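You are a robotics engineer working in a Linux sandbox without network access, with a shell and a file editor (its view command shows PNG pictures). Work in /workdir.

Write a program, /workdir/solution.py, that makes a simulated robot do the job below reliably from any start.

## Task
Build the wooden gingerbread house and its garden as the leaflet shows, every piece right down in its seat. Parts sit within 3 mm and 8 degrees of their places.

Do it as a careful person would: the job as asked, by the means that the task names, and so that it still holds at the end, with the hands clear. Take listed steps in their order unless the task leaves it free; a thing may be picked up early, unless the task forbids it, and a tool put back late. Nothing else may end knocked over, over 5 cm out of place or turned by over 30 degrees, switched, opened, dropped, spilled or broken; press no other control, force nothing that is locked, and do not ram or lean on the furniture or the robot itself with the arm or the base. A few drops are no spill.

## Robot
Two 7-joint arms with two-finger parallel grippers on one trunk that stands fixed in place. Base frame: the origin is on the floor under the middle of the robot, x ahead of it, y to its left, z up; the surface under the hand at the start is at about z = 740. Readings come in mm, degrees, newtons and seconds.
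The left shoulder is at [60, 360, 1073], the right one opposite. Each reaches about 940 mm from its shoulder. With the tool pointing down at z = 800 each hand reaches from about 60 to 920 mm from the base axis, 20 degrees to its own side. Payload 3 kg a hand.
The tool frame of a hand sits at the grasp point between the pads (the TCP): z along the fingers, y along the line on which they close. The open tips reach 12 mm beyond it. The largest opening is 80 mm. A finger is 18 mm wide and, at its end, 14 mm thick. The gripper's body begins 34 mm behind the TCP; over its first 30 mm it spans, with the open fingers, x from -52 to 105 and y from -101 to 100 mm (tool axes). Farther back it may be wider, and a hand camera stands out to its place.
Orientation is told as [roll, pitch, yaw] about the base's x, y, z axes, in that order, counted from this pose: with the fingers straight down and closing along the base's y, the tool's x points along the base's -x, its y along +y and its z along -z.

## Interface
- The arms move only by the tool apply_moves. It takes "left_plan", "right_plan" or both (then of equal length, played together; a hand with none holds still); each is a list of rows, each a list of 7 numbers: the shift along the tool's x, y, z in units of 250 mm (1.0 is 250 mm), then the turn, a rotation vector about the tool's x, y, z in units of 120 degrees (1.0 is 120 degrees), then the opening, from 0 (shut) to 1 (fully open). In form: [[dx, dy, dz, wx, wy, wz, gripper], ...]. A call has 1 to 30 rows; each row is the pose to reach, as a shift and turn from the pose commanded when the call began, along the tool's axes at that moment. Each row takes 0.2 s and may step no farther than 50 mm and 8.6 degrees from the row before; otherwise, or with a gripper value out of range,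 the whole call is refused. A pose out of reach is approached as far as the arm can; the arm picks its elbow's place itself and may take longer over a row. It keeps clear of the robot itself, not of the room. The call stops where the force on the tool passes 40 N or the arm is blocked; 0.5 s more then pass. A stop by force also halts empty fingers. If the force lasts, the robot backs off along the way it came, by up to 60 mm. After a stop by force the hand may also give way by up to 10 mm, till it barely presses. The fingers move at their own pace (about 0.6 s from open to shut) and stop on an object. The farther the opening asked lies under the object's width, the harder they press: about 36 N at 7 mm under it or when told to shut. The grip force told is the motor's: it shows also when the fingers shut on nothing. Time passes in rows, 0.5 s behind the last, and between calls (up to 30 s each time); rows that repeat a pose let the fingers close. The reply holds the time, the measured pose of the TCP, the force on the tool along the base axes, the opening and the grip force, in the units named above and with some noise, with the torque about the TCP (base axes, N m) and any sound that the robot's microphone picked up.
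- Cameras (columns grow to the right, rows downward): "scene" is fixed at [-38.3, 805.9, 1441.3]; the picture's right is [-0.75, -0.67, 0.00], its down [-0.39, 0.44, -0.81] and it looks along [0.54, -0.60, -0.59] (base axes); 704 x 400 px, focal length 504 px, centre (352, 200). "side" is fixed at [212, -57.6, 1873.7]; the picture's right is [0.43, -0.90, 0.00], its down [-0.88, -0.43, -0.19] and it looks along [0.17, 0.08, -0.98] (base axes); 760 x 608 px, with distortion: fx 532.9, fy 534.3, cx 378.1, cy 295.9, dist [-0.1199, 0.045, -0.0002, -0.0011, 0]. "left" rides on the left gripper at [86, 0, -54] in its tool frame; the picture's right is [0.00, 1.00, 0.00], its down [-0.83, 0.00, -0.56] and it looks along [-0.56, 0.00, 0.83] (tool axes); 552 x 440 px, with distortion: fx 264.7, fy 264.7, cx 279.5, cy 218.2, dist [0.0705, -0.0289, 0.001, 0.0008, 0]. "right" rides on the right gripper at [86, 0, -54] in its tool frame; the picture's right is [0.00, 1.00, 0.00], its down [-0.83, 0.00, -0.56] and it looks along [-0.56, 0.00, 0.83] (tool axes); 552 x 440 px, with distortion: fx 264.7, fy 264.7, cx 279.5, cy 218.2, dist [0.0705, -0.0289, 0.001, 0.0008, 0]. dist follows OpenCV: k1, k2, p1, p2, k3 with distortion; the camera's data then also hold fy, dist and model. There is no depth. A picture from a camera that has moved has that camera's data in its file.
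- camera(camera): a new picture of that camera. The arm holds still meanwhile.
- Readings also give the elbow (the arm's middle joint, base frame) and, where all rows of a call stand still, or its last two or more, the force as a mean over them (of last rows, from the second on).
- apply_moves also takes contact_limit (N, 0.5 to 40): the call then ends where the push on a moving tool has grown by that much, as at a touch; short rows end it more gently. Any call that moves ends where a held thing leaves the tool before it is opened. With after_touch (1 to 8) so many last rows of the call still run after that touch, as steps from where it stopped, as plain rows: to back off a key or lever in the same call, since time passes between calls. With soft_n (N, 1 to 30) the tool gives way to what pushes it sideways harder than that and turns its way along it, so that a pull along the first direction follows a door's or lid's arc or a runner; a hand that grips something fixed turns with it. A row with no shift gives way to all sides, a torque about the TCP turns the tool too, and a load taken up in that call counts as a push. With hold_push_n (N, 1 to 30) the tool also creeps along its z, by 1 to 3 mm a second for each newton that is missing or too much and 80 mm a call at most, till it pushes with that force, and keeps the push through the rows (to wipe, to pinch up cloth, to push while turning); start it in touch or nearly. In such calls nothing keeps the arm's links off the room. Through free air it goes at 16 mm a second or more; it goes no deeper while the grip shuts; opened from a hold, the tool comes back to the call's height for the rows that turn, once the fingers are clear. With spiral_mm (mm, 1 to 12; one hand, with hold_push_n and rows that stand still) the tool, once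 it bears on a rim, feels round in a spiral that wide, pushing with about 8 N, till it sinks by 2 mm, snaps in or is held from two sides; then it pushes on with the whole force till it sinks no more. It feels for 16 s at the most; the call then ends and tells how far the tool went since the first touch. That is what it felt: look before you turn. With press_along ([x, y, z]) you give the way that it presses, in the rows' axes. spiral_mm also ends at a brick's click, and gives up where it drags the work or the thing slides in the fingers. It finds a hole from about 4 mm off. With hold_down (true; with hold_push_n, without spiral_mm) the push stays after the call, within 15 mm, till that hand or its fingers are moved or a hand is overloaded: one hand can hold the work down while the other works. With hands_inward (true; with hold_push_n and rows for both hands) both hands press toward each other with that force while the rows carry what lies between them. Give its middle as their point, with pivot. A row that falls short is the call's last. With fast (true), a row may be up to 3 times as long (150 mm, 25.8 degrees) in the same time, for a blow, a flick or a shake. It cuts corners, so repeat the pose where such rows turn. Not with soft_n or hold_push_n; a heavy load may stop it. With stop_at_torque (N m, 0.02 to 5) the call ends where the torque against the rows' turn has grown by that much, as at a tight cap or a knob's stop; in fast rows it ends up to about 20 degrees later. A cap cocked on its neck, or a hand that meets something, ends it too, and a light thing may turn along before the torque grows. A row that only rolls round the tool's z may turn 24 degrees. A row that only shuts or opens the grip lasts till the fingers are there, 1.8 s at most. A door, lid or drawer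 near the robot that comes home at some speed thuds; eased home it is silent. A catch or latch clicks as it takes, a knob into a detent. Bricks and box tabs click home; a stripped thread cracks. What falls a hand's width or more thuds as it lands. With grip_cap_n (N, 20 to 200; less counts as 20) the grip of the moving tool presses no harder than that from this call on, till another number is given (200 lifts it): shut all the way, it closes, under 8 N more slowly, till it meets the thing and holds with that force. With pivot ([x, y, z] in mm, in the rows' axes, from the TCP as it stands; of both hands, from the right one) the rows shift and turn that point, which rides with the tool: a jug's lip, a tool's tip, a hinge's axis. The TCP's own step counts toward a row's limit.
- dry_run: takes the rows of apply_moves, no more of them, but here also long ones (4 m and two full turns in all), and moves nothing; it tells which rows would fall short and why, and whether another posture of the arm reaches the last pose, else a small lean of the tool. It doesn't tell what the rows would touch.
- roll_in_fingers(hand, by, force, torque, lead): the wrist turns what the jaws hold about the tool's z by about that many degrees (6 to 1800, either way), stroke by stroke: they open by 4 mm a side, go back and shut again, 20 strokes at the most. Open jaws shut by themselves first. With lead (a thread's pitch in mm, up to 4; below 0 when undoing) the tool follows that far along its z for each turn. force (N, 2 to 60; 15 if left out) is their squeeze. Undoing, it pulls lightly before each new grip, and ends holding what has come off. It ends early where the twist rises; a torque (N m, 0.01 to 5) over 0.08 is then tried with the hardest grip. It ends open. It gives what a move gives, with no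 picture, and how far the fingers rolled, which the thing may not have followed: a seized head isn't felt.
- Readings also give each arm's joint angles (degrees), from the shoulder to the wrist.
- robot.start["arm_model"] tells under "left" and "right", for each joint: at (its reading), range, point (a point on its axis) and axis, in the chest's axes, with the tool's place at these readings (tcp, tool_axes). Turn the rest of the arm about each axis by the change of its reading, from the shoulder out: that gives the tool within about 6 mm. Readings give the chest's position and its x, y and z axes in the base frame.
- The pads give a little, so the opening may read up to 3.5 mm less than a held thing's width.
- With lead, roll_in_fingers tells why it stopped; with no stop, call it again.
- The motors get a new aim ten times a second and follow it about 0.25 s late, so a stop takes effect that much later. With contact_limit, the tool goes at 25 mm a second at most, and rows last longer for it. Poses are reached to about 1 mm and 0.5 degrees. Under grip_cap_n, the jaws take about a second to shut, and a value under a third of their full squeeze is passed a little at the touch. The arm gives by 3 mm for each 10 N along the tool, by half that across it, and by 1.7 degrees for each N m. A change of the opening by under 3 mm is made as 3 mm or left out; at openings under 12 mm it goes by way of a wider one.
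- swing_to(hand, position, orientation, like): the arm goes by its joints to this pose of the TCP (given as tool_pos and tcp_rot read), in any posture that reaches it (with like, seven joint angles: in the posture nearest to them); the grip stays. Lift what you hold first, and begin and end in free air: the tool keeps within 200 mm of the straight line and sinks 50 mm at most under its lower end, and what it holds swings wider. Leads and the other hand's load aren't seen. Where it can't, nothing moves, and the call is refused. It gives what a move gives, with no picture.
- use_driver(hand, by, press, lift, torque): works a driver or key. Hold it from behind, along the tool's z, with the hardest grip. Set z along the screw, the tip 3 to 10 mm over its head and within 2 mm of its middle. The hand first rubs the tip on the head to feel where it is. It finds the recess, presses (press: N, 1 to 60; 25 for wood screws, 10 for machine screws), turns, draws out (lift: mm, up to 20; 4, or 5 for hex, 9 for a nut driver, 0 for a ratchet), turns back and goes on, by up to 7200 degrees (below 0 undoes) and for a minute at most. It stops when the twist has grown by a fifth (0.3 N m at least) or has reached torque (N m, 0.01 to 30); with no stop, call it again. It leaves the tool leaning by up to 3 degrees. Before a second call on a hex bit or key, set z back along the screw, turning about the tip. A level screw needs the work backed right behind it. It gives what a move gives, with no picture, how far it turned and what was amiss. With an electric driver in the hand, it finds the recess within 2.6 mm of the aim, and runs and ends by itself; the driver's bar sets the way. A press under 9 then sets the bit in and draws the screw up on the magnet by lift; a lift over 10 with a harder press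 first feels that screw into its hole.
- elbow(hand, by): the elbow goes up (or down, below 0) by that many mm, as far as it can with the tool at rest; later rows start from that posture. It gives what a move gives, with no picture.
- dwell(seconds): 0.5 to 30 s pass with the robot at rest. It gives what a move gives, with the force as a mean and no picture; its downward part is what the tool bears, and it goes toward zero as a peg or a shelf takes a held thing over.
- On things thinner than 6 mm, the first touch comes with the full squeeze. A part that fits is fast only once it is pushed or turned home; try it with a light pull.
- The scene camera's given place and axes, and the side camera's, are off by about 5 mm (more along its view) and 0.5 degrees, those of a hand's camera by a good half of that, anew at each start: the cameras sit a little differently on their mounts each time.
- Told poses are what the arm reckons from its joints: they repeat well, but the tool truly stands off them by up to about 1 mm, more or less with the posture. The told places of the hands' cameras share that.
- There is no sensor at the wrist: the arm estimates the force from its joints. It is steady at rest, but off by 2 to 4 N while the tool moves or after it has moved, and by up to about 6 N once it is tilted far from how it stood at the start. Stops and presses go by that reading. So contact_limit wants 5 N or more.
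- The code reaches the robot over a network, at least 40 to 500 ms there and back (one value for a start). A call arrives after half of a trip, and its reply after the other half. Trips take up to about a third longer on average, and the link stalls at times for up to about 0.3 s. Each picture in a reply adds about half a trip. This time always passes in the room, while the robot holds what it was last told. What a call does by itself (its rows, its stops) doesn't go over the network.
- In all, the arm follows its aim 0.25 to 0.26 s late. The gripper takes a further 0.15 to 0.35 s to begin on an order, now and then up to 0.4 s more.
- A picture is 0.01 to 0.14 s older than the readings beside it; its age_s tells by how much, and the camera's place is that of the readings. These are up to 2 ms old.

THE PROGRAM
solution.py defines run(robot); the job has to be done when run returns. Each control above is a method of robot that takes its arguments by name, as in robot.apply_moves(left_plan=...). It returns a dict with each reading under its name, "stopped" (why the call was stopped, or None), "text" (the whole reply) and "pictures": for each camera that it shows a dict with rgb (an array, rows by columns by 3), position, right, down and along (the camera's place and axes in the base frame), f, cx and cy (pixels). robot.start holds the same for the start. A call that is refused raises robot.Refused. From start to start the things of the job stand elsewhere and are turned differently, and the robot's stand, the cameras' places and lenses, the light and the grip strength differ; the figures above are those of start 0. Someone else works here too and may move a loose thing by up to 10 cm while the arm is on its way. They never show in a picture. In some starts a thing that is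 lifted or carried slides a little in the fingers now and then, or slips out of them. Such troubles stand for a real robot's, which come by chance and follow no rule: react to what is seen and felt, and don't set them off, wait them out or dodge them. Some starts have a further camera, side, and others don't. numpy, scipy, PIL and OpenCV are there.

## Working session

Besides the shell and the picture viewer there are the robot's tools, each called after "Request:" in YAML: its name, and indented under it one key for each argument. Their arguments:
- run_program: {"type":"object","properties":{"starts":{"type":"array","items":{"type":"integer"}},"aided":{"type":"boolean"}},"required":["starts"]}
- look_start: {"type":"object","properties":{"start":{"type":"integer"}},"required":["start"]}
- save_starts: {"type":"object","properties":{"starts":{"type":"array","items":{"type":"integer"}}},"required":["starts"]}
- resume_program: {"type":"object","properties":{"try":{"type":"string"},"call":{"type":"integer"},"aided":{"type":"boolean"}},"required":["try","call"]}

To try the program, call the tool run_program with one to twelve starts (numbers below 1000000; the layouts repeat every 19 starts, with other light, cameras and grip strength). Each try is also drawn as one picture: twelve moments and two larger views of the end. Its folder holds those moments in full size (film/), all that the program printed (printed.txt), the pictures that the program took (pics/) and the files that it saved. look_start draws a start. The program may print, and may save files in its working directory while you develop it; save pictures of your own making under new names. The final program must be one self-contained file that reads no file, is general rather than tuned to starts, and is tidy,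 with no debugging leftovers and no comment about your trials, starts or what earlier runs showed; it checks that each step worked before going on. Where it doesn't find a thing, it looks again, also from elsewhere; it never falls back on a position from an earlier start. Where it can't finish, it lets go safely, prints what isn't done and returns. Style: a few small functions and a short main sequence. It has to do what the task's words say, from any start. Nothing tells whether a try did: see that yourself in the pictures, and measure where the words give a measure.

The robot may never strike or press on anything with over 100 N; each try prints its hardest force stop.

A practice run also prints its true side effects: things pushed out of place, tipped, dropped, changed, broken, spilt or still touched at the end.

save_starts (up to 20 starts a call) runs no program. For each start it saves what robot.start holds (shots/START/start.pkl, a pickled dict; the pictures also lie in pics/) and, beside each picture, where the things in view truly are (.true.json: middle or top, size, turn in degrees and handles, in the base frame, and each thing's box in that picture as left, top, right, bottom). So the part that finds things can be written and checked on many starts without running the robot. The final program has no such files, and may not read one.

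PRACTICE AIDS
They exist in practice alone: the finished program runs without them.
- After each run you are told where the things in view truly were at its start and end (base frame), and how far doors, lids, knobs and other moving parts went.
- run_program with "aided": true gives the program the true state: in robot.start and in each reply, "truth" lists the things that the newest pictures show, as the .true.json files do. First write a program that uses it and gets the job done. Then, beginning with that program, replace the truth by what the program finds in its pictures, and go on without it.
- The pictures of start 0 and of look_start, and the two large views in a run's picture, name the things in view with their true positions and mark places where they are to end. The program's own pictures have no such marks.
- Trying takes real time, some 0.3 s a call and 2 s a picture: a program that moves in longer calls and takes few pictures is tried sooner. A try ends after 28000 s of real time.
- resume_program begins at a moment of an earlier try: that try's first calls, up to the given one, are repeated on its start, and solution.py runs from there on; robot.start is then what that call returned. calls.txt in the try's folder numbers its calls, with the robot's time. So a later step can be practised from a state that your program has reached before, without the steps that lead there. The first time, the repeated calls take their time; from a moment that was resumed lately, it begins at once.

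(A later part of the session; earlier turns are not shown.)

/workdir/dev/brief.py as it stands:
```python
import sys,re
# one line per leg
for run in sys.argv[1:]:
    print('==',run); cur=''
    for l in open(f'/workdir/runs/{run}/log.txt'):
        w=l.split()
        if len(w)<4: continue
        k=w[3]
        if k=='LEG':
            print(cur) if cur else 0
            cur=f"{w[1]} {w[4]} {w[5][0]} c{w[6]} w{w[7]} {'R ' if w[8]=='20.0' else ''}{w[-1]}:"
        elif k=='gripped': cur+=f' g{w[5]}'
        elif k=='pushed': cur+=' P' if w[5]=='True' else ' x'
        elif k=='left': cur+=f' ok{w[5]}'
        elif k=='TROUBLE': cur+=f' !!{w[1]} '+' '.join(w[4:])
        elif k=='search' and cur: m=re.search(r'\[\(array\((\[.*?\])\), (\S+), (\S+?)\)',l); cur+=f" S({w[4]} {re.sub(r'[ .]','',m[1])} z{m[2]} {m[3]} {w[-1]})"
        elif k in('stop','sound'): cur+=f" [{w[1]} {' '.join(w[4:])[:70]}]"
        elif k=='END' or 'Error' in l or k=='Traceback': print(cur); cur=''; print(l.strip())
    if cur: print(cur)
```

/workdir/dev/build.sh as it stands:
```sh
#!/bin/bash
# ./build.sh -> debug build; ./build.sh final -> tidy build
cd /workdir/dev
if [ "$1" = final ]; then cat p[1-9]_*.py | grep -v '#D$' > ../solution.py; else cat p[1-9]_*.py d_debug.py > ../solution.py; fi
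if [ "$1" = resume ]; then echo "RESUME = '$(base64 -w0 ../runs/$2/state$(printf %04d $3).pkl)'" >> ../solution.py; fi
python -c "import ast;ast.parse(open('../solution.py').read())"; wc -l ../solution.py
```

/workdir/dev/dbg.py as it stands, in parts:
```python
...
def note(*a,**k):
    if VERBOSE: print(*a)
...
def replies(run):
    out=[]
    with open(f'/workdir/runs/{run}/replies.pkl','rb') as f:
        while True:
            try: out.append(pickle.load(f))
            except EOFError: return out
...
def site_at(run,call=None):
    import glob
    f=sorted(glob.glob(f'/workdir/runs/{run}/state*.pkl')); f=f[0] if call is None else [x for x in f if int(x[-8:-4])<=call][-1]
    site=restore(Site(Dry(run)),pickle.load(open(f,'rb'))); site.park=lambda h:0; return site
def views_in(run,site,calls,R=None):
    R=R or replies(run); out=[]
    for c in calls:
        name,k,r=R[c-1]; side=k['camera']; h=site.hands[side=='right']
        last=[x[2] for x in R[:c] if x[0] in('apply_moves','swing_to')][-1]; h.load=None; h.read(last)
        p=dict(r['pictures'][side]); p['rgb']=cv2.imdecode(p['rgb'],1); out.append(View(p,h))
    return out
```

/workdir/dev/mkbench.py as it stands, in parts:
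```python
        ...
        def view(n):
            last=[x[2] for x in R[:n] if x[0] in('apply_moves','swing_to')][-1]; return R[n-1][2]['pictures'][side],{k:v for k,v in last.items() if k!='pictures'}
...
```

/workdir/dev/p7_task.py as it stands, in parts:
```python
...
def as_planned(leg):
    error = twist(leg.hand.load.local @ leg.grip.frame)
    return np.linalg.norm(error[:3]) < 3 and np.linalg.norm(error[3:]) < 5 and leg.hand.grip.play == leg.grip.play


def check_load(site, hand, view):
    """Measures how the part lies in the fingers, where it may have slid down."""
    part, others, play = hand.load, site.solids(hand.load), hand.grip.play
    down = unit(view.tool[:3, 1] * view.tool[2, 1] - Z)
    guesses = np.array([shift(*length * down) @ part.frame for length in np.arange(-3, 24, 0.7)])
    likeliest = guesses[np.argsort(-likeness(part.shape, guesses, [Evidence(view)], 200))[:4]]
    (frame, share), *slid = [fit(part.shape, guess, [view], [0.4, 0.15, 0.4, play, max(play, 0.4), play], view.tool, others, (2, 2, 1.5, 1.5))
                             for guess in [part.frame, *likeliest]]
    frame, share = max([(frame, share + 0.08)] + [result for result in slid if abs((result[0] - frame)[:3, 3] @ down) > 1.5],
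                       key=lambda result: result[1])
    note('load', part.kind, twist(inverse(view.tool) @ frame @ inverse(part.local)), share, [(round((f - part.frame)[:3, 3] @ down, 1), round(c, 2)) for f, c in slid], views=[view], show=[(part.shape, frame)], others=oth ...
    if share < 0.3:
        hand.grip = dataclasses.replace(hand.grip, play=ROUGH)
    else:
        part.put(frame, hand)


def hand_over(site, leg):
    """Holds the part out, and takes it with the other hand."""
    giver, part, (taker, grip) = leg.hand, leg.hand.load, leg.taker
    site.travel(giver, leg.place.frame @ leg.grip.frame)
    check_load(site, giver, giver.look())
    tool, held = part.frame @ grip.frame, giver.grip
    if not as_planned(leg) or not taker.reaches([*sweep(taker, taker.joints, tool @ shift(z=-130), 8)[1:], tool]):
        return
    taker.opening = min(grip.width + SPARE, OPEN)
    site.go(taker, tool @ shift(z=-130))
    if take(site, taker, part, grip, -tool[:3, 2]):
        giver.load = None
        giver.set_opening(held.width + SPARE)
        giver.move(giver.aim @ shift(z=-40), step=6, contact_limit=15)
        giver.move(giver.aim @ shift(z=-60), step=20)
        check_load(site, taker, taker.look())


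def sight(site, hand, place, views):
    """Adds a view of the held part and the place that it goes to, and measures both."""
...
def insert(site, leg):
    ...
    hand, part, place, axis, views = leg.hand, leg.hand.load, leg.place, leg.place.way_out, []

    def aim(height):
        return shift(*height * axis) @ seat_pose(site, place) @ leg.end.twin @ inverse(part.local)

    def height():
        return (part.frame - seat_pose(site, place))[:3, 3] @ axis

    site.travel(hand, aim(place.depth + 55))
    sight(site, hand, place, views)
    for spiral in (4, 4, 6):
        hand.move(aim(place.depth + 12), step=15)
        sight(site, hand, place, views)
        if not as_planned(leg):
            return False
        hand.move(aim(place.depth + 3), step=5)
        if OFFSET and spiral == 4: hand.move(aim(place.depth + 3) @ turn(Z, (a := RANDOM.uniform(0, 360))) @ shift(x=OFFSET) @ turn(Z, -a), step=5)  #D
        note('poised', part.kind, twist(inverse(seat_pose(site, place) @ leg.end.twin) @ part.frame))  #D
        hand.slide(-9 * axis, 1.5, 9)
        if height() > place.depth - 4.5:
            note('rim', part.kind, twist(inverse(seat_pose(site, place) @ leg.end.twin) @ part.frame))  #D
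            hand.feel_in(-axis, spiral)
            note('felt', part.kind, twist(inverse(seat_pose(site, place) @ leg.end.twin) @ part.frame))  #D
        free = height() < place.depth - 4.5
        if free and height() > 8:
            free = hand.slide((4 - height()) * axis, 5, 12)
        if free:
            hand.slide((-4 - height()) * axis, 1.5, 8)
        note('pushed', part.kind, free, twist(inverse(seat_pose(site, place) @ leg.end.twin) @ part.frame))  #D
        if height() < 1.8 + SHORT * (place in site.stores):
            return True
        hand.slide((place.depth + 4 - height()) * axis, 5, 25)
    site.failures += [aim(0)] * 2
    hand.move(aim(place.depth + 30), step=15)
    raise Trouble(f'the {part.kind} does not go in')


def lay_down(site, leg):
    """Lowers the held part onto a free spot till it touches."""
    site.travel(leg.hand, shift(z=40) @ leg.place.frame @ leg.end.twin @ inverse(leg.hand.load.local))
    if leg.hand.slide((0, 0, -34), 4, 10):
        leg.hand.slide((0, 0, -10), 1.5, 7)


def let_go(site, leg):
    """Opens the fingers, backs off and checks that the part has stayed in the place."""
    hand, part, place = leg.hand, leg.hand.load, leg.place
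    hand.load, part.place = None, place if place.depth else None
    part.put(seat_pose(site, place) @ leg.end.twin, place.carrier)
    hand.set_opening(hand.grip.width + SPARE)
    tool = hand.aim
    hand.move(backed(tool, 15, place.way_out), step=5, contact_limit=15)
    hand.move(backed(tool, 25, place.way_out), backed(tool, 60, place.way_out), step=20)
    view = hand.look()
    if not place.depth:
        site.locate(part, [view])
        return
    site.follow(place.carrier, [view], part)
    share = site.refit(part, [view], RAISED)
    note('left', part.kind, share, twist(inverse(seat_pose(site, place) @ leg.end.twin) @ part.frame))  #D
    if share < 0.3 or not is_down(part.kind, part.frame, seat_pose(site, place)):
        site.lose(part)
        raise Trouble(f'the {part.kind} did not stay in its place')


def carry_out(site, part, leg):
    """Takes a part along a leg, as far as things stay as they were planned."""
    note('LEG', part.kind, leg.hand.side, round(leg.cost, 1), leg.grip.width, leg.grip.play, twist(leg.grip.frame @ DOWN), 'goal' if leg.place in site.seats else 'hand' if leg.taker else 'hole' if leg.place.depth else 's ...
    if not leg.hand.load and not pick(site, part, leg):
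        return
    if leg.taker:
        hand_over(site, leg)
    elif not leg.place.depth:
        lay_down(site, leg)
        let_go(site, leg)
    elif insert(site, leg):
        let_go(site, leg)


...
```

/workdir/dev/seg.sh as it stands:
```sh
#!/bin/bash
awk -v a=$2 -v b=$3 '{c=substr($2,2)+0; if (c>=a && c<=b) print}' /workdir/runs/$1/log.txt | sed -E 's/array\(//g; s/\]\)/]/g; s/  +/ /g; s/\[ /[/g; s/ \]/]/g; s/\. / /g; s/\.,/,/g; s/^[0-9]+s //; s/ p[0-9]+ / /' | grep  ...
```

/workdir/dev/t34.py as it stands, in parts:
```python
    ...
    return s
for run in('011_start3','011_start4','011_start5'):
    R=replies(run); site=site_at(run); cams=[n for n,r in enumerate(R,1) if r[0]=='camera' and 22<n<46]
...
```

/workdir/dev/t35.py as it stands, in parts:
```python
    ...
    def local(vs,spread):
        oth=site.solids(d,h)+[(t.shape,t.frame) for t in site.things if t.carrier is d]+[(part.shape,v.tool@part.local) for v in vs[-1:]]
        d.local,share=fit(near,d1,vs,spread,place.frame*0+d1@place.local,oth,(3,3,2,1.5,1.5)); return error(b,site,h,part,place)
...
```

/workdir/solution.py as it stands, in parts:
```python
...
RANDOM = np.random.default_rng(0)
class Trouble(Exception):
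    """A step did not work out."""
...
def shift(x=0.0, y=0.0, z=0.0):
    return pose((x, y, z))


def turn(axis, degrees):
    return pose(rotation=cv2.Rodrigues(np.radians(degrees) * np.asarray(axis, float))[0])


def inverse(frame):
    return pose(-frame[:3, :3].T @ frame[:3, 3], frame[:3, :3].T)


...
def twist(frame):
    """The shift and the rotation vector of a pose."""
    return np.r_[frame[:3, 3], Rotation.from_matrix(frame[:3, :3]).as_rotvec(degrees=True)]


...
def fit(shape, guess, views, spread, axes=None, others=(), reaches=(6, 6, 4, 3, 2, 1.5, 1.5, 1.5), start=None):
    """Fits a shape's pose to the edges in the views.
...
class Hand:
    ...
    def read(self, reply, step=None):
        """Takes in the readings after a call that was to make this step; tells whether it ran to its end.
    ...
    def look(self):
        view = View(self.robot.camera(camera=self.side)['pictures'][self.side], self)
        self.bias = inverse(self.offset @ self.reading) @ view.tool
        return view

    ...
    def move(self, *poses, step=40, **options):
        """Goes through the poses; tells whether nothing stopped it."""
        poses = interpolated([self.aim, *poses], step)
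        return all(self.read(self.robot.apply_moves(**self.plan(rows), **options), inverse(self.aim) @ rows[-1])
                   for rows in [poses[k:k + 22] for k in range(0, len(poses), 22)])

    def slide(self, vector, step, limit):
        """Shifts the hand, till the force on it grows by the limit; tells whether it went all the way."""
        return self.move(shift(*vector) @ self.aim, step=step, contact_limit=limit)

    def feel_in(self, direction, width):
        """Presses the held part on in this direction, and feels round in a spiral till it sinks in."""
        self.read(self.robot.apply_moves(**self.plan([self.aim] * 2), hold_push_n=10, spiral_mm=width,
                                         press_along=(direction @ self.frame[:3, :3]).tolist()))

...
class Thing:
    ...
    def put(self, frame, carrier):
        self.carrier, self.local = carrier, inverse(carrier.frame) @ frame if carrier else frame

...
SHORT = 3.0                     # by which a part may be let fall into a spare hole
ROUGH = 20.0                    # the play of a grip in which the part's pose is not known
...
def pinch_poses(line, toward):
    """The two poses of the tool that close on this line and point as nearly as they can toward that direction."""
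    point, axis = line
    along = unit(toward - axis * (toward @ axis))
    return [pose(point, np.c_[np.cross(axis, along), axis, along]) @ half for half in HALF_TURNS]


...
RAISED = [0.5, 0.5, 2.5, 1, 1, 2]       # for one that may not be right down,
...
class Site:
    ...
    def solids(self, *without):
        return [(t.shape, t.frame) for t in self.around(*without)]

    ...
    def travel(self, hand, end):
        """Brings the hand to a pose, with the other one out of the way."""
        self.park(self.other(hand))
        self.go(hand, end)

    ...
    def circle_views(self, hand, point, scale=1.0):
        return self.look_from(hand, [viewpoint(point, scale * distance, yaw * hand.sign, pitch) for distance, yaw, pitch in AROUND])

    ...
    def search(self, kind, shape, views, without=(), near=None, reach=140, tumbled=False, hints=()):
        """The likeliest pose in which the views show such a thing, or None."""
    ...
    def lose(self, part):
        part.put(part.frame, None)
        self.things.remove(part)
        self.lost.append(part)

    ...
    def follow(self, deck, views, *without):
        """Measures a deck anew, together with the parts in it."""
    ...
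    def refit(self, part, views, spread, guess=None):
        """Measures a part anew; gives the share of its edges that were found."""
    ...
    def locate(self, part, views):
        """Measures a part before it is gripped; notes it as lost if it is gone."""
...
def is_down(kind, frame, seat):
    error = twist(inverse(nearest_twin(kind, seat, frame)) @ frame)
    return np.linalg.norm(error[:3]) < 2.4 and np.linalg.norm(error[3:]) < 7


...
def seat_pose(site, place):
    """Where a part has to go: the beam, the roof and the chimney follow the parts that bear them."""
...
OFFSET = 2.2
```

View /tmp/m.png

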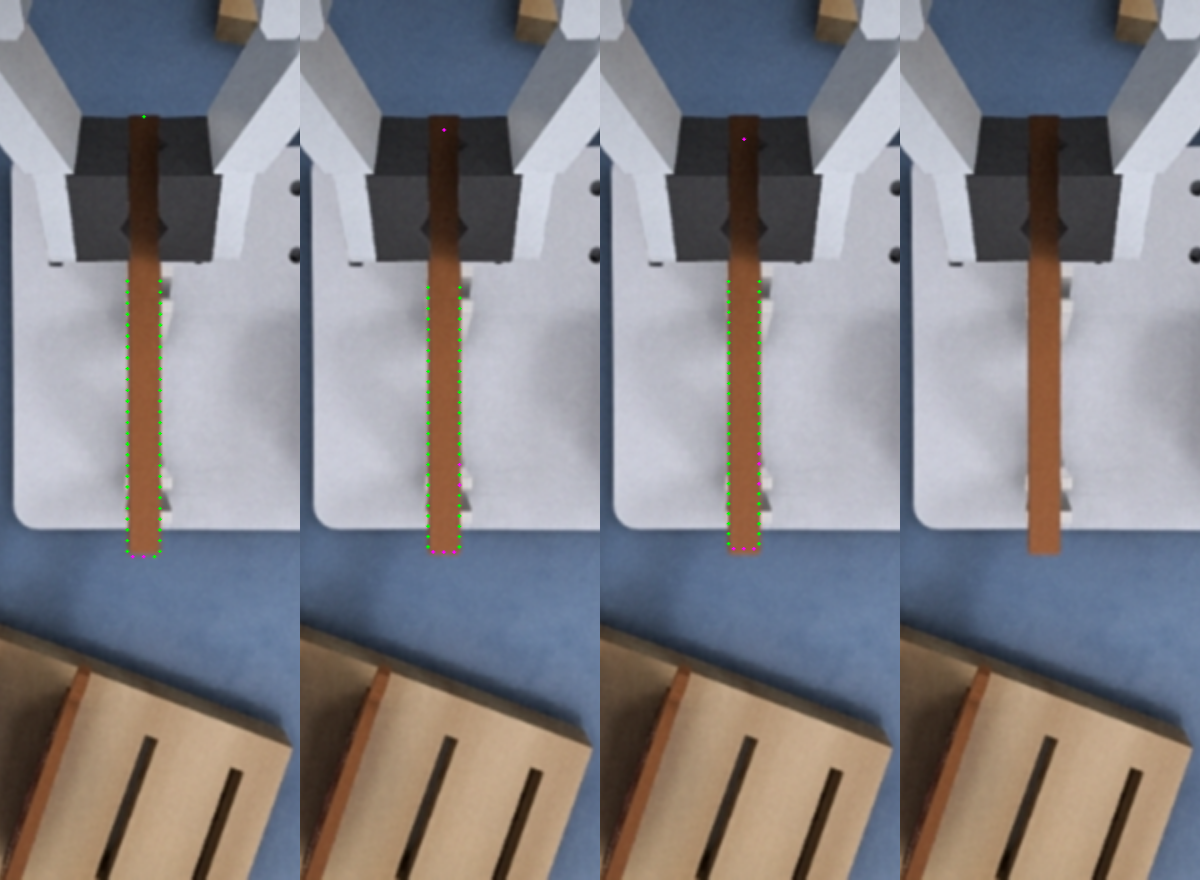

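```bash
cd /workdir/dev; python - <<'E'
s=open('p7_task.py').read()
a,b=s.index('def check_load'),s.index('def hand_over')
s=s[:a]+'''def check_load(site, hand, view):
    """Measures how the part lies in the fingers, where it may have slid down."""
    part, others, play = hand.load, site.solids(hand.load), hand.grip.play
    axes = pinch_poses((view.tool[:3, 3], view.tool[:3, 1]), -Z)[0]

    def fitted(slide, doubt):
        guess = shift(*slide * axes[:3, 2]) @ part.frame
        return fit(part.shape, guess, [view], [0.4, 0.15, doubt, play, max(play, 0.4), play], axes, others, (2, 2, 1.5, 1.5))

    frame, share = fitted(0, 0.4)
    slid = [fitted(slide, 2) for slide in (-4, -1.5, 1.5, 4, 7, 10, 13, 16, 19)]
    frame, share = max([(frame, share + 0.08)] + [result for result in slid if np.linalg.norm((result[0] - frame)[:3, 3]) > 1.5],
                       key=lambda result: result[1])
    note('load', part.kind, twist(inverse(view.tool) @ frame @ inverse(part.local)), share, [(round((f - part.frame)[:3, 3] @ axes[:3, 2], 1), round(c, 2)) for f, c in sorted(slid, key=lambda r: -r[1])[:3]], views=[view], show=[(part.shape, frame)], others=others)  #D
    if share < 0.3:
        hand.grip = dataclasses.replace(hand.grip, play=ROUGH)
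    else:
        part.put(frame, hand)


'''+s[b:]
a,b=s.index('    site.travel(hand, aim(place.depth + 55))'),s.index('def lay_down')
s=s[:a]+'''    site.travel(hand, aim(place.depth + 55))
    sight(site, hand, place, views)
    for spiral in (4, 4, 6):
        hand.move(aim(place.depth + 12), step=15)
        sight(site, hand, place, views)
        if not as_planned(leg):
            return False
        hand.move(aim(place.depth + 8), step=5)
        if OFFSET and spiral == 4: hand.move(aim(place.depth + 8) @ turn(Z, (a := RANDOM.uniform(0, 360))) @ shift(x=OFFSET) @ turn(Z, -a), step=5)  #D
        for level, step in ((place.depth + 3, 3), (place.depth - 6, 1.5), (4, 5), (-10, 1.5)):
            if level < height() - 2 and not hand.slide((level - height()) * axis, step, 9):
                break
        note('pushed', part.kind, height() < 1.8, twist(inverse(seat_pose(site, place) @ leg.end.twin) @ part.frame))  #D
        if height() > 1.8 + SHORT * (place in site.stores):
            hand.feel_in(-axis, spiral)
            note('felt', part.kind, twist(inverse(seat_pose(site, place) @ leg.end.twin) @ part.frame))  #D
        if height() < place.depth * 0.4:
            return True
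        hand.slide((place.depth + 4 - height()) * axis, 5, 25)
    site.failures += [aim(0)] * 2
    hand.move(aim(place.depth + 30), step=15)
    raise Trouble(f'the {part.kind} does not go in')


'''+s[b:]
a,b=s.index('    site.follow(place.carrier, [view], part)'),s.index('def carry_out')
s=s[:a]+'''    site.follow(place.carrier, views, part)
    seat = seat_pose(site, place) @ leg.end.twin
    share = site.refit(part, views, RAISED)
    if share < 0.68 or doubtful or not is_down(part.kind, part.frame, seat):
        views += site.circle_views(hand, part.middle, 0.75)
        site.follow(place.carrier, views, part)
        share = max(site.refit(part, views, RAISED, seat_pose(site, place) @ leg.end.twin), 0)
    note('left', part.kind, share, len(views), twist(inverse(seat_pose(site, place) @ leg.end.twin) @ part.frame))  #D
    if share < 0.4 or not is_down(part.kind, part.frame, seat_pose(site, place)):
        site.lose(part)
        raise Trouble(f'the {part.kind} did not stay in its place')


'''+s[b:]
s=s.replace('''    hand.load, part.place = None, place if place.depth else None
    part.put(seat_pose''','''    doubtful = not is_down(part.kind, part.frame, seat_pose(site, place))
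    hand.load, part.place = None, place if place.depth else None
    part.put(seat_pose''')
s=s.replace('''    view = hand.look()
    if not place.depth:
        site.locate(part, [view])''','''    views = [hand.look()]
    if not place.depth:
        site.locate(part, views)''')
s=s.replace("share = max(site.refit(part, views, RAISED, seat_pose(site, place) @ leg.end.twin), 0)","share = site.refit(part, views, RAISED, seat_pose(site, place) @ leg.end.twin)")
s=s.replace("    seat = seat_pose(site, place) @ leg.end.twin\n    share = site.refit(part, views, RAISED)\n    if share < 0.68 or doubtful or not is_down(part.kind, part.frame, seat):","    share = site.refit(part, views, RAISED)\n    if share < 0.68 or doubtful or not is_down(part.kind, part.frame, seat_pose(site, place)):")
open('p7_task.py','w').write(s)
s=open('brief.py').read()
s=s.replace("        elif k=='left': cur+=f' ok{w[5]}'","        elif k=='felt': cur+=' F'+re.search(r'\\[(.*)\\]',l)[1].split()[2]\n        elif k=='left': cur+=f' ok{w[5]}'+('' if w[6]=='1' else '/'+w[6])")
open('brief.py','w').write(s)
E
cat > t37.py <<'E'
from dbg import *
import dbg
dbg.VERBOSE=True; np.set_printoptions(legacy='1.25')
run='011_start5'; R=replies(run)
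s2=site_at(run,203); h=s2.hands[0]; part=h.load; part.local=inverse(h.grip.frame)
for c in (203,206,208):
    v=views_in(run,s2,[c],R)[0]; h.load=part
    t=time.time(); check_load(s2,h,v); print(twist(part.local@h.grip.frame),time.time()-t)
E
OMP_NUM_THREADS=1 python t37.py; ./build.sh; echo "OFFSET = 2.2" >> ../solution.py
```

```text
load wall [-6.35 -0.02  8.88  0.02 -0.05 -0.02] 0.8463894 [(10.9, 0.85), (14.2, 0.84), (11.7, 0.84)]
[-6.35 -0.02  8.88  0.02 -0.05 -0.02] 0.07632803916931152
load wall [-0.01 -0.01 -0.03 -0.02 -0.05 -0.01] 0.92527944 [(0.5, 0.85), (-0.0, 0.84), (1.3, 0.83)]
[-6.54  0.02  8.89 -0.01 -0.1  -0.  ] 0.0831444263458252
load wall [ 0.05 -0.06 -0.2  -0.03  0.03 -0.03] 0.9285906 [(0.5, 0.85), (0.3, 0.85), (-0.8, 0.82)]
[-6.55  0.07  8.9  -0.02 -0.07 -0.  ] 0.07816481590270996
2017 ../solution.py
```

Request:
run_program:
  starts: [5,3]

```text
start 5: the program ran to its end; ended at 1558 s after 838 calls; force stops 0; side effects: none; picture: runs/012_start5/film.png
truly, at the start (base frame, mm): snowy base board middle [525.0, 136.0, 749.0], turned 12.0 degrees; grooved corner post middle [478.0, -63.0, 787.0], turned -88.0 degrees; grooved corner post middle [479.0, -123.0, 787.0], turned -88.0 degrees; grooved corner post middle [481.0, -183.0, 787.0], turned -88.0 degrees; grooved corner post middle [483.0, -243.0, 787.0], turned -88.0 degrees; window wall middle [489.0, 409.0, 788.0], turned -98.0 degrees; window wall middle [538.0, 402.0, 788.0], turned -98.0 degrees; door gable middle [587.0, 394.0, 809.0], turned -98.0 degrees; door gable middle [637.0, 387.0, 809.0], turned -98.0 degrees; white ridge beam middle [285.0, 155.0, 753.0], turned 174.0 degrees; roof panel middle [313.0, 303.0, 756.0], turned 0.0 degrees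; roof panel middle [442.0, 617.0, 756.0], turned -39.0 degrees; red chimney middle [448.0, -367.0, 763.0], turned 35.0 degrees; wooden lollipop middle [549.0, -101.0, 791.0], turned -88.0 degrees; wooden lollipop middle [552.0, -201.0, 791.0], turned -88.0 degrees; wooden gumdrop middle [617.0, -79.0, 756.0], turned -1.0 degrees
truly, at the end (base frame, mm): snowy base board middle [522.0, 133.0, 749.0], turned 12.0 degrees; grooved corner post middle [452.0, 201.0, 787.0], turned -168.0 degrees; grooved corner post middle [559.0, 224.0, 787.0], turned -168.0 degrees; grooved corner post middle [471.0, 112.0, 787.0], turned -78.0 degrees; grooved corner post middle [578.0, 135.0, 787.0], turned -168.0 degrees; window wall middle [461.0, 157.0, 801.0], turned -77.0 degrees; window wall middle [569.0, 180.0, 801.0], turned 102.0 degrees; door gable middle [506.0, 214.0, 822.0], turned 12.0 degrees; door gable middle [525.0, 123.0, 822.0], turned 12.0 degrees; white ridge beam middle [516.0, 168.0, 884.0], turned -168.0 degrees; roof panel middle [468.0, 156.0, 869.0], turned -168.0 degrees; roof panel middle [564.0, 180.0, 869.0], turned -168.0 degrees; red chimney middle [516.0, 168.0, 908.0], turned 102.0 degrees; wooden lollipop middle [428.0, 67.0, 791.0], turned -168.0 degrees; wooden lollipop middle [635.0, 112.0, 791.0], turned -168.0 degrees; wooden gumdrop middle [566.0, 58.0, 762.0], turned -67.0 degrees
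Trying again: the beam did not stay in its place.
Trying again: the roof slipped out of the fingers.
Trying again: the left hand was stopped on its way.
Trying again: the roof did not stay in its place.
Trying again: the left hand was stopped on its way.
Trying again: no grip brings the fence any further.
Trying again: no grip brings the fence any further.
Trying again: no grip brings the fence any further.
Not done. Still to be seated: fence.

start 3: the program ran to its end; ended at 327 s after 169 calls; force stops 0; side effects: house wall is still touched; picture: runs/012_start3/film.png
truly, at the start (base frame, mm): snowy base board middle [628.0, -70.0, 749.0], turned -90.0 degrees; grooved corner post middle [662.0, -276.0, 787.0], turned -90.0 degrees; grooved corner post middle [662.0, -336.0, 787.0], turned -90.0 degrees; grooved corner post middle [663.0, -396.0, 787.0], turned -90.0 degrees; grooved corner post middle [663.0, -456.0, 787.0], turned -90.0 degrees; window wall middle [598.0, 261.0, 788.0], turned -104.0 degrees; window wall middle [647.0, 249.0, 788.0], turned -104.0 degrees; door gable middle [695.0, 237.0, 809.0], turned -104.0 degrees; door gable middle [744.0, 225.0, 809.0], turned -104.0 degrees; white ridge beam middle [455.0, -23.0, 753.0], turned 158.0 degrees; roof panel middle [490.0, 138.0, 756.0], turned -2.0 degrees; roof panel middle [472.0, 301.0, 756.0], turned 108.0 degrees; red chimney middle [747.0, -522.0, 751.0], turned 55.0 degrees; wooden lollipop middle [732.0, -316.0, 791.0], turned -90.0 degrees; wooden lollipop middle [733.0, -416.0, 791.0], turned -90.0 degrees; wooden gumdrop middle [621.0, -229.0, 756.0], turned -62.0 degrees
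truly, at the end (base frame, mm): snowy base board middle [628.0, -70.0, 749.0], turned -90.0 degrees; grooved corner post middle [708.0, -15.0, 787.0], turned -180.0 degrees; grooved corner post middle [708.0, -125.0, 787.0], turned -180.0 degrees; grooved corner post middle [618.0, -15.0, 787.0], turned -90.0 degrees; grooved corner post middle [618.0, -125.0, 787.0], turned -180.0 degrees; window wall middle [439.0, 3.0, 846.0], turned 0.0 degrees; window wall middle [647.0, 249.0, 788.0], turned -104.0 degrees; door gable middle [695.0, 237.0, 809.0], turned -104.0 degrees; door gable middle [744.0, 225.0, 809.0], turned -104.0 degrees; white ridge beam middle [455.0, -23.0, 753.0], turned 158.0 degrees; roof panel middle [490.0, 138.0, 756.0], turned -2.0 degrees; roof panel middle [472.0, 301.0, 756.0], turned 108.0 degrees; red chimney middle [747.0, -522.0, 751.0], turned 55.0 degrees; wooden lollipop middle [732.0, -316.0, 791.0], turned -90.0 degrees; wooden lollipop middle [732.0, -416.0, 791.0], turned -90.0 degrees; wooden gumdrop middle [621.0, -229.0, 756.0], turned -62.0 degrees
Stopped: -13.516222045313567 is not a number from -6 to 6.
Not done. Still to be seated: wall, wall, gable, gable, beam, roof, roof, chimney, lollipop, lollipop, gumdrop, gumdrop, gumdrop, gumdrop, fence, fence.
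and.reaches(poses):
       ~~~~~~~~~~~~^^^^^^^
  File "solution.py", line 837, in reaches
    return 'fall short' not in self.robot.dry_run(**self.plan(poses))['text']
                               ~~~~~~~~~~~~~~~~~~^^^^^^^^^^^^^^^^^^^^
  File "solution.py", line 1997, in call
    r = getattr(s.r, name)(**k); _STATE['t'] = r.get('t', _STATE['t'])
           ~~~~~~~~~~~~^^
Refused: -22461.63179304102 is not a number from -6 to 6
```

```bash
cd /workdir/dev; python brief.py 012_start5 012_start3 | cut -c1-330; grep spiral ../runs/012_start5/log.txt | head -4 | cut -c1-500
```

```text
== 012_start5
c48 post l c0.0 w20 goal: g19.6 x [c68 apply_moves stopped in row 2 (left hand): it sank and bears again, or ] F-0.17 ok0.82
c73 post l c0.0 w20 goal: g19.6 x F-0.77 ok0.8/6
c108 post l c0.0 w20 goal: g19.6 x [c128 apply_moves stopped in row 2 (left hand): it sank and bears again, or ] F0.05 ok0.86
c133 post l c0.0 w20 goal: g19.6 x [c153 apply_moves stopped in row 2 (left hand): it sank and bears again, or ] F0.21 ok0.78
c158 wall l c6.2 w6 goal: g5.2 P ok0.82
c184 wall l c6.2 w6 goal: g5.2 P ok0.83
c212 gable l c0.0 w6 goal: g5.6 P ok0.85/7
c250 gable l c0.0 w6 goal: g5.6 x [c270 apply_moves stopped in row 2 (left hand): it sank and bears again, or ] F1.48 ok0.87
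c276 beam r c0.0 w14 goal: g13.6 x [c297 apply_moves stopped in row 2 (right hand): it sank and bears again, or] F-0.84 ok0.91/6 !!c311 the beam did not stay in its place S(beam [515,170,884] z1.0 1.25 #117) S(beam [515,171,884] z1.0 1.31 #118)
c333 beam l c0.0 w14 goal: g13.6 x [c353 apply_moves stopped in row 2 (left hand): it sank and bears again, or ] F-0.72 ok0.92 [c359 dry_run right hand would fall short: row 7, 8, 9, 10 (row 7: the arm w] [c360 dry_run right hand would fall short: row 7, 8, 9, 10 (row 7: the arm w]
c361 roof r c3.7 w18 goal: g16.8 [c374 apply_moves stopped in row 5 (right hand): the held thing left the too] !!c374 the roof slipped out of the fingers S(roof [321,288,756] z1.0 1.23 #134) S(roof [321,288,756] z1.0 1.23 #135)
c396 roof l c2.7 w18 goal: g16.8
c416 roof l c0.7 w18 R spot: S(roof [691,-134,757] z1.0 0.85 #148)
c425 roof l c2.9 w18 goal: g16.8 [c438 apply_moves left hand out of reach, approached as far as the arm can: ] !!c438 the left hand was stopped on its way
c440 roof l c0.6 w18 goal: x F0.43 ok0.93
c456 roof r c2.7 w18 goal: g16.8 x F2.27 ok0.16/7 !!c495 the roof did not stay in its place S(roof [402,116,774] z1.0 1.07 #181) S(roof [402,116,775] z1.0 1.06 #182)
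c511 roof r c4.1 w18 goal: g16.4 S(board [515,270,819] z1.0 -0.0 #192) x F-0.05 S(board [571,292,819] z1.0 0.14 #196) ok0.84/7
c552 chimney r c0.2 w24 goal: g23.1 x F10.71 P ok0.73
c588 lollipop r c0.2 w10 goal: g9.4 x [c608 apply_moves stopped in row 2 (right hand): it sank and bears again, or] F-0.28 ok0.66/2
c617 lollipop l c0.2 w10 goal: g9.4 x [c638 apply_moves stopped in row 2 (left hand): it sank and bears again, or ] F-0.16 ok0.87
c645 gumdrop r c34.8 w18 spot: g16.8
c669 gumdrop l c28.4 w18 hole: g16.4 [c683 apply_moves left hand out of reach, approached as far as the arm can: ] !!c683 the left hand was stopped on its way [c685 dry_run left hand would fall short: row 1, 2, 3, 4, 5, 6, 7, 8, 9 (row] [c686 dry_run left hand would fall short: row 1, 2, 3, 4, 5, 6, 7, 8, 9 (row]
c687 gumdrop l c20.0 w18 hole: P ok0.82
c701 gumdrop l c11.8 w18 goal: g16.4 x [c722 apply_moves stopped in row 2 (left hand): it sank and bears again, or ] F0.1 ok0.67
c727 gumdrop l c12.7 w18 goal: g16.4 x [c747 apply_moves stopped in row 2 (left hand): it sank and bears again, or ] F-0.77 ok0.72
c752 gumdrop l c2.2 w18 goal: g16.4 P ok0.77
c779 gumdrop l c2.1 w18 goal: g16.8 x [c801 apply_moves stopped in row 2 (left hand): it sank and bears again, or ] F-0.31 ok0.77/2
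c809 fence l c3.8 w56 goal: g55.6 x [c829 apply_moves stopped in row 2 (left hand): it sank and bears again, or ] F-0.55 ok0.79 !!c833 no grip brings the fence any further !!c834 no grip brings the fence any further !!c835 no grip brings the fence any further
1558s c838 p200 END cpu 292.77 wall 2028.83 rss 392
== 012_start3
c47 post r c0.0 w20 goal: g19.6 x [c68 apply_moves stopped in row 2 (right hand): it sank and bears again, or] F-0.42 ok0.87
c73 post r c0.0 w20 goal: g19.6 x [c93 apply_moves stopped in row 2 (right hand): it sank and bears again, or] F-0.23 ok0.87
c98 post r c0.0 w20 goal: g19.6 x [c118 apply_moves stopped in row 2 (right hand): it sank and bears again, or] F0.28 ok0.88
c123 post r c0.0 w20 goal: g19.6 x [c143 apply_moves stopped in row 2 (right hand): it sank and bears again, or] F0.05 ok0.85
c149 wall l c6.2 w6 goal: g5.5
301s c167 p44 Traceback (most recent call last):

301s c167 p44 END cpu 143.99 wall 440.0 rss 491
155s c68 p25   spiral t: 154.8 | left_tool_pos: [455.1, 202.7, 816.8] | left_tcp_rot: [0.2, -0.6, -78.2] | left_ft_force: [1.8, -0.9, 0.9] | left_mean force: [-0.68, -0.01, 6.95] | left_wrist_torque: [0.12, 0.15, -0.05] | left_width: 19.6 | left_grip_force: 44.1 | left_joint angles: [4.0, 12.0, 15.6, 151.3, -9.6, 16.8, -49.7] | left_elbow: [202.0, 328.0, 1365.0] | right_tool_pos: [400.1, -539.3, 1079.2] | right_tcp_rot: [0.0, -0.3, -0.1] | ri 
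203s c93 p30   spiral t: 203.3 | left_tool_pos: [557.8, 218.7, 816.5] | left_tcp_rot: [0.9, -0.8, -77.6] | left_ft_force: [6.8, 1.1, 6.0] | left_mean force: [1.01, -0.98, 7.38] | left_wrist_torque: [0.4, -0.33, -0.19] | left_width: 19.6 | left_grip_force: 44.0 | left_joint angles: [-2.8, 22.4, 16.8, 134.0, -14.7, 24.0, -51.4] | left_elbow: [253.9, 345.0, 1334.6] | right_tool_pos: [400.0, -539.3, 1079.3] | right_tcp_rot: [0.0, -0.3, -0.1] | ri 
255s c128 p40   spiral t: 255.1 | left_tool_pos: [470.5, 111.2, 817.1] | left_tcp_rot: [0.6, -0.3, 12.3] | left_ft_force: [2.0, -1.0, 0.8] | left_mean force: [-0.52, 0.25, 6.71] | left_wrist_torque: [0.15, 0.17, -0.12] | left_width: 19.6 | left_grip_force: 44.0 | left_joint angles: [20.1, 17.7, 10.0, 140.6, -9.7, 22.3, 50.9] | left_elbow: [218.0, 287.2, 1349.0] | right_tool_pos: [400.1, -539.4, 1079.2] | right_tcp_rot: [0.0, -0.3, -0.1] | righ 
290s c153 p45   spiral t: 290.1 | left_tool_pos: [578.0, 135.6, 817.3] | left_tcp_rot: [0.1, -1.0, -77.9] | left_ft_force: [1.1, -1.3, 0.7] | left_mean force: [0.05, -0.02, 7.28] | left_wrist_torque: [0.2, 0.12, -0.07] | left_width: 19.6 | left_grip_force: 43.3 | left_joint angles: [1.1, 28.6, 21.1, 123.8, -18.4, 29.9, -42.1] | left_elbow: [278.1, 326.0, 1313.0] | right_tool_pos: [400.2, -539.3, 1079.3] | right_tcp_rot: [0.0, -0.3, -0.1] | rig 
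```

```bash
cd /workdir/dev; ./seg.sh 012_start5 250 560 'spiral|follow board .* 0\.[6-9][0-9]? #|follow (rack|tray)' 190 | grep -v "^c[0-9]* refit gable" | head -100
```

```text
c250 LEG gable left 0.0 6 0.25 [0 0 108 0 -0 0.] goal 
c259 gripped gable 5.6 [0.05 0 0.66 0.1 0.12 0.12] 
c263 load gable [0.2 -0.05 0.02 0.01 0.02 -0.08] 0.91 [(1.1, 0.86), (-0.8, 0.81), (2.9, 0.81)] #94
c265 load gable [0.03 -0 0.1 -0.01 -0.07 -0.01] 0.88 [(1.1, 0.87), (-0.1, 0.82), (2.5, 0.82)] #96
c269 pushed gable False [0.53 1.85 71.46 0.04 -0.23 -0.] 
c270 stop apply_moves stopped in row 2 (left hand): it sank and bears again, or is held from two sides; the commanded pose is now the measured one [0.5, -0.7, 2.0] 
c270 felt gable [-1.51 -0 1.48 0.94 0.28 0.49] 
c274 left gable 0.87 1 [-0.74 -0.13 0.09 -0.14 -0.07 0.37] 
c276 LEG beam right 0.0 14 0.25 [0 0 13 0 -0 90.] goal 
c280 refit beam [0.02 -0.09 -0.23 -0.01 -0.08 0.21] 0.93 #100
c282 refit beam [0.17 0.13 -0.31 0.01 0 0.04] 0.95 #101
c286 gripped beam 13.6 [-0.43 0.42 -0.34 -0.17 0.16 0.02] 
c290 load beam [-0.15 0.13 -0 -0.03 0.24 -0.05] 0.89 [(-0.3, 0.75), (0.0, 0.74), (2.6, 0.5)] #102
c292 load beam [-0.24 0.03 0.11 -0.05 0.29 -0.03] 0.91 [(0.1, 0.83), (-0.2, 0.83), (-1.8, 0.52)] #106
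c296 pushed beam False [2.4 1.5 8.56 -0.45 -0.21 -0.15] 
c297 stop apply_moves stopped in row 2 (right hand): it sank and bears again, or is held from two sides; the commanded pose is now the measured one [1.3, -0.8, 0.7] 
c297 felt beam [0.31 3.54 -0.84 -0.34 -0.01 -0.05] 
c301 refit beam [0.25 0.02 1.02 0.17 0.34 0.1] 0.8 #111
c311 refit beam [0.05 2.95 -2.39 -0.22 -0.75 0.03] 0.91 #113
c311 left beam 0.91 6 [0.28 2.98 0 -0.05 -0.42 0.12] 
c311 TROUBLE the beam did not stay in its place 
c319 refit roof [-0.16 0.17 -0.29 -0 0.07 0.07] 0.93 #114
c319 refit gumdrop [-0.04 0.05 0.04 -0 0.01 0.25] 0.78 #115
c319 refit gumdrop [0.28 0.27 -0.3 -0.58 -0.09 -0.] 0.81 #116
c319 search beam [([515, 170, 884.], 1.0, 1.25), ([515, 169, 884.], 1.0, 0.93), ([523, 151, 771.], 1.0, 0.0), ([407, 140, 765.], -0.0, 0.0)] #117
c332 search beam [([515, 171, 884.], 1.0, 1.31), ([515, 171, 884.], 1.0, 1.31), ([515, 171, 884.], 1.0, 1.23), ([515, 171, 884.], 1.0, 1.23)] #118
c333 LEG beam left 0.0 14 0.25 [0 0 13 0 -0 90.] goal 
c336 refit beam [-0.21 0.34 -0.22 0.16 -0.28 0.03] 0.94 #119
c338 refit beam [0.16 0.06 -0.38 0.12 -0.38 0.01] 0.94 #120
c342 gripped beam 13.6 [-0.1 -0.01 -0.2 -0.1 -0.06 -0.33] 
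c346 load beam [0.09 -0.03 -0.23 -0.03 -0.02 0.16] 0.94 [(-0.0, 0.84), (-0.4, 0.81), (3.9, 0.29)] #121
c348 load beam [0.01 -0.02 -0.02 -0.01 0.06 0.01] 0.94 [(-0.0, 0.85), (-0.2, 0.83), (4.0, 0.29)] #125
c352 pushed beam False [1.17 2.64 8.37 -0.15 -0.09 -0.13] 
c353 stop apply_moves stopped in row 2 (left hand): it sank and bears again, or is held from two sides; the commanded pose is now the measured one [0.8, -0.9, 1.1] 
c353 felt beam [0.19 0.97 -0.72 -0.55 0.11 -0.13] 
c357 refit beam [0.26 0.63 -0.59 0.06 0.25 0.07] 0.92 #130
c357 left beam 0.92 1 [0.26 0.63 -0 0.06 0.25 0.07] 
c359 stop dry_run right hand would fall short: row 7, 8, 9, 10 (row 7: the arm would meet the other arm; short by 82.0 mm and 12.0 degrees; another None 
c360 stop dry_run right hand would fall short: row 7, 8, 9, 10 (row 7: the arm would meet the other arm; short by 82.0 mm and 12.0 degrees; another None 
c361 LEG roof right 3.7 18 2 [0.91 0.53 23.44 7.32 -27.31 29.4] goal 
c366 refit roof [-0.33 0.07 -0.31 -0.03 0.04 0.01] 0.9 #131
c368 refit roof [-0.12 -0.03 0.08 -0.01 -0.05 0.02] 0.87 #132
c372 gripped roof 16.8 [-0.2 -0.11 0.32 -0.22 0.12 -0.02] 
c374 stop apply_moves stopped in row 5 (right hand): the held thing left the tool; the commanded pose is now the measured one [3.0, 0.3, -0.9] 
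c374 TROUBLE the roof slipped out of the fingers 
c385 refit post [0.04 1.42 -1.53 0.1 0.21 -1.4] 0.85 #133
c385 search roof [([321, 288, 756.], 1.0, 1.23), ([321, 288, 756.], 1.0, 1.23), ([321, 288, 756.], 1.0, 1.23), ([321, 288, 756.], 1.0, 1.22)] #134
c395 search roof [([321, 288, 756.], 1.0, 1.23), ([321, 288, 756.], 1.0, 1.22), ([321, 288, 756.], 1.0, 1.22), ([321, 288, 756.], 1.0, 1.22)] #135
c396 LEG roof left 2.7 18 2 [2.46 0 23.05 23.57 0 -178.45] goal 
c400 refit roof [-0.02 -0.25 0.31 0.03 0.05 -0.02] 0.91 #136
c402 refit roof [-0.05 -0.16 0.06 0 -0.01 -0.01] 0.92 #137
c406 gripped roof 16.8 [-0.05 -0.44 0.24 -0.35 -0.32 -0.18] 
c409 load roof [-0.09 0.03 0.15 0.02 0.01 0.02] 0.94 [(0.7, 0.78), (-0.7, 0.55), (7.1, 0.2)] #138
c413 load roof [0.03 0.02 -0.09 0.01 0.1 -0.05] 0.26 [(1.5, 0.2), (4.0, 0.18), (-1.6, 0.18)] #139
c415 load roof [0 0.01 -0.06 -0.04 0.13 -0.02] 0.25 [(-1.6, 0.19), (1.5, 0.19), (7.0, 0.18)] #143
c416 LEG roof left 0.7 18 20.0 [2.53 0.03 22.98 23.03 -0.61 -178.38] spot 
c424 refit roof [-0.18 0.16 0.1 -0.61 -0.84 -0.04] 0.16 #147
c424 search roof [([691, -134, 757.], 1.0, 0.85), ([691, -134, 757.], 1.0, 0.85), ([691, -134, 757.], 1.0, 0.83), ([691, -134, 757.], 1.0, 0.82)] #148
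c424 refit roof [-0 -0 -0 -0 -0 0.] 0.94 #149
c425 LEG roof left 2.9 18 2 [2.14 -1.23 23.04 -3.93 -14.65 -29.83] goal 
c428 refit roof [-0.29 -0.13 -0.28 0.03 -0.05 -0.01] 0.94 #150
c430 refit roof [-0.04 0.02 0.26 0.04 0.04 0.03] 0.94 #151
c434 gripped roof 16.8 [-0.51 0.46 -0.59 -0.05 0.26 0.02] 
c437 load roof [-0.24 0.02 0.36 0.13 -0.07 0.2] 0.96 [(1.5, 0.2), (7.1, 0.18), (9.9, 0.16)] #152
c438 stop apply_moves left hand out of reach, approached as far as the arm can: row 7 (row 7: the arm is stretched; short by 2.0 mm and 7.0 degrees) [-0.3, -0.1, 0.3] 
c438 TROUBLE the left hand was stopped on its way 
c440 LEG roof left 0.6 18 2 [2.15 -1.26 24.03 -3.68 -14.37 -29.63] goal 
c442 load roof [-0.16 0.04 0.15 -0.14 -0.68 -0.05] 0.53 [(1.4, 0.38), (-1.3, 0.3), (3.7, 0.24)] #153
c444 load roof [0.03 0.02 -0 -0.09 -0.73 -0.06] 0.6 [(1.4, 0.39), (-1.0, 0.34), (3.8, 0.21)] #157
c449 pushed roof False [-0.14 2.28 5.23 -0.06 -0.11 0.27] 
c450 felt roof [0.07 -2.1 0.43 0.66 0.89 -1.25] 
c454 follow board [0.35 -0.51 0.92 0.23 -0.16 0.45] 0.48 #161
c454 refit roof [0.76 -0.85 0.23 -0.32 -0.05 0.04] 0.93 #162
c454 left roof 0.93 1 [0.62 -0.85 0.44 -0.32 -0.04 0.05] 
c456 LEG roof right 2.7 18 2 [2.46 0 23.05 23.59 0 -178.45] goal 
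c460 refit roof [0.02 0.09 -1.07 0.03 0.06 0.04] 0.88 #163
c462 refit roof [-0.26 0.01 -0.05 -0.02 -0.09 0.06] 0.9 #164
c466 gripped roof 16.8 [-0.55 -0.05 0.21 -0.15 0.16 -0.08] 
c469 load roof [0.16 0.02 0.46 0.07 -0.14 -0.01] 0.92 [(0.8, 0.88), (-0.9, 0.26), (4.0, 0.22)] #165
c471 load roof [-0.11 0.02 0.11 0.02 0.16 0.03] 0.92 [(1.4, 0.29), (-1.4, 0.21), (-3.9, 0.19)] #166
c473 load roof [0 -0 0.01 -0.02 0.02 -0.01] 0.92 [(1.1, 0.28), (-1.2, 0.23), (-3.8, 0.22)] #170
c478 pushed roof False [1.72 -0.91 2.79 0.01 -0.2 0.18] 
c479 felt roof [0.47 -1.71 2.27 0.18 0.2 -0.07] 
c483 refit roof [-0.13 0.27 0.47 0.12 -0.33 -0.13] 0.15 #175
c495 refit roof [-0.16 0.02 0.46 0.35 -0.85 0.09] 0.16 #177
c495 left roof 0.16 7 [-0 -0 0.01 0.01 0.01 -0.] 
c495 TROUBLE the roof did not stay in its place 
c501 refit gumdrop [0.19 0.01 -0.53 -0 -0 0.11] 0.74 #178
c501 refit gumdrop [0.2 -0.23 0.01 1.25 0.16 0.] 0.76 #179
c501 refit beam [-0.78 0.33 -0.1 -0.35 0.36 0.95] 0.91 #180
c501 search roof [([402, 116, 774.], 1.0, 1.07), ([402, 116, 774.], 1.0, 1.07), ([402, 116, 774.], 1.0, 1.06), ([402, 116, 774.], 1.0, 1.06)] #181
c509 search roof [([402, 116, 775.], 1.0, 1.06), ([402, 116, 775.], 1.0, 1.06), ([402, 116, 775.], 1.0, 1.02), ([402, 116, 775.], 1.0, 1.02)] #182
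c511 LEG roof right 4.1 18 2 [-0.33 0 23.52 -0 -40.1 -0.] goal 
c515 refit roof [1.14 -0.19 -1.7 -0.15 0 0.03] 0.74 #183
c517 refit roof [0.11 0.21 -0.03 0.04 0.05 0.08] 0.69 #184
c521 gripped roof 16.4 [-0.12 -0.12 -0.4 -0.06 -0.07 -0.02] 
c524 load roof [-0.2 -0.01 -0.13 0.76 -0.03 0.49] 0.74 [(1.5, 0.31), (6.8, 0.27), (3.9, 0.27)] #185
c527 load roof [-0.13 -0.01 -0.12 0.33 -0.19 0.22] 0.7 [(-1.6, 0.36), (1.5, 0.27), (4.0, 0.22)] #186
c529 load roof [0.18 0.03 -0.16 0.18 0.07 0.14] 0.73 [(1.4, 0.29), (3.9, 0.24), (7.1, 0.24)] #190
c529 follow board [0.54 0.11 0.31 0.15 -0.66 0.02] 0.39 #191
```

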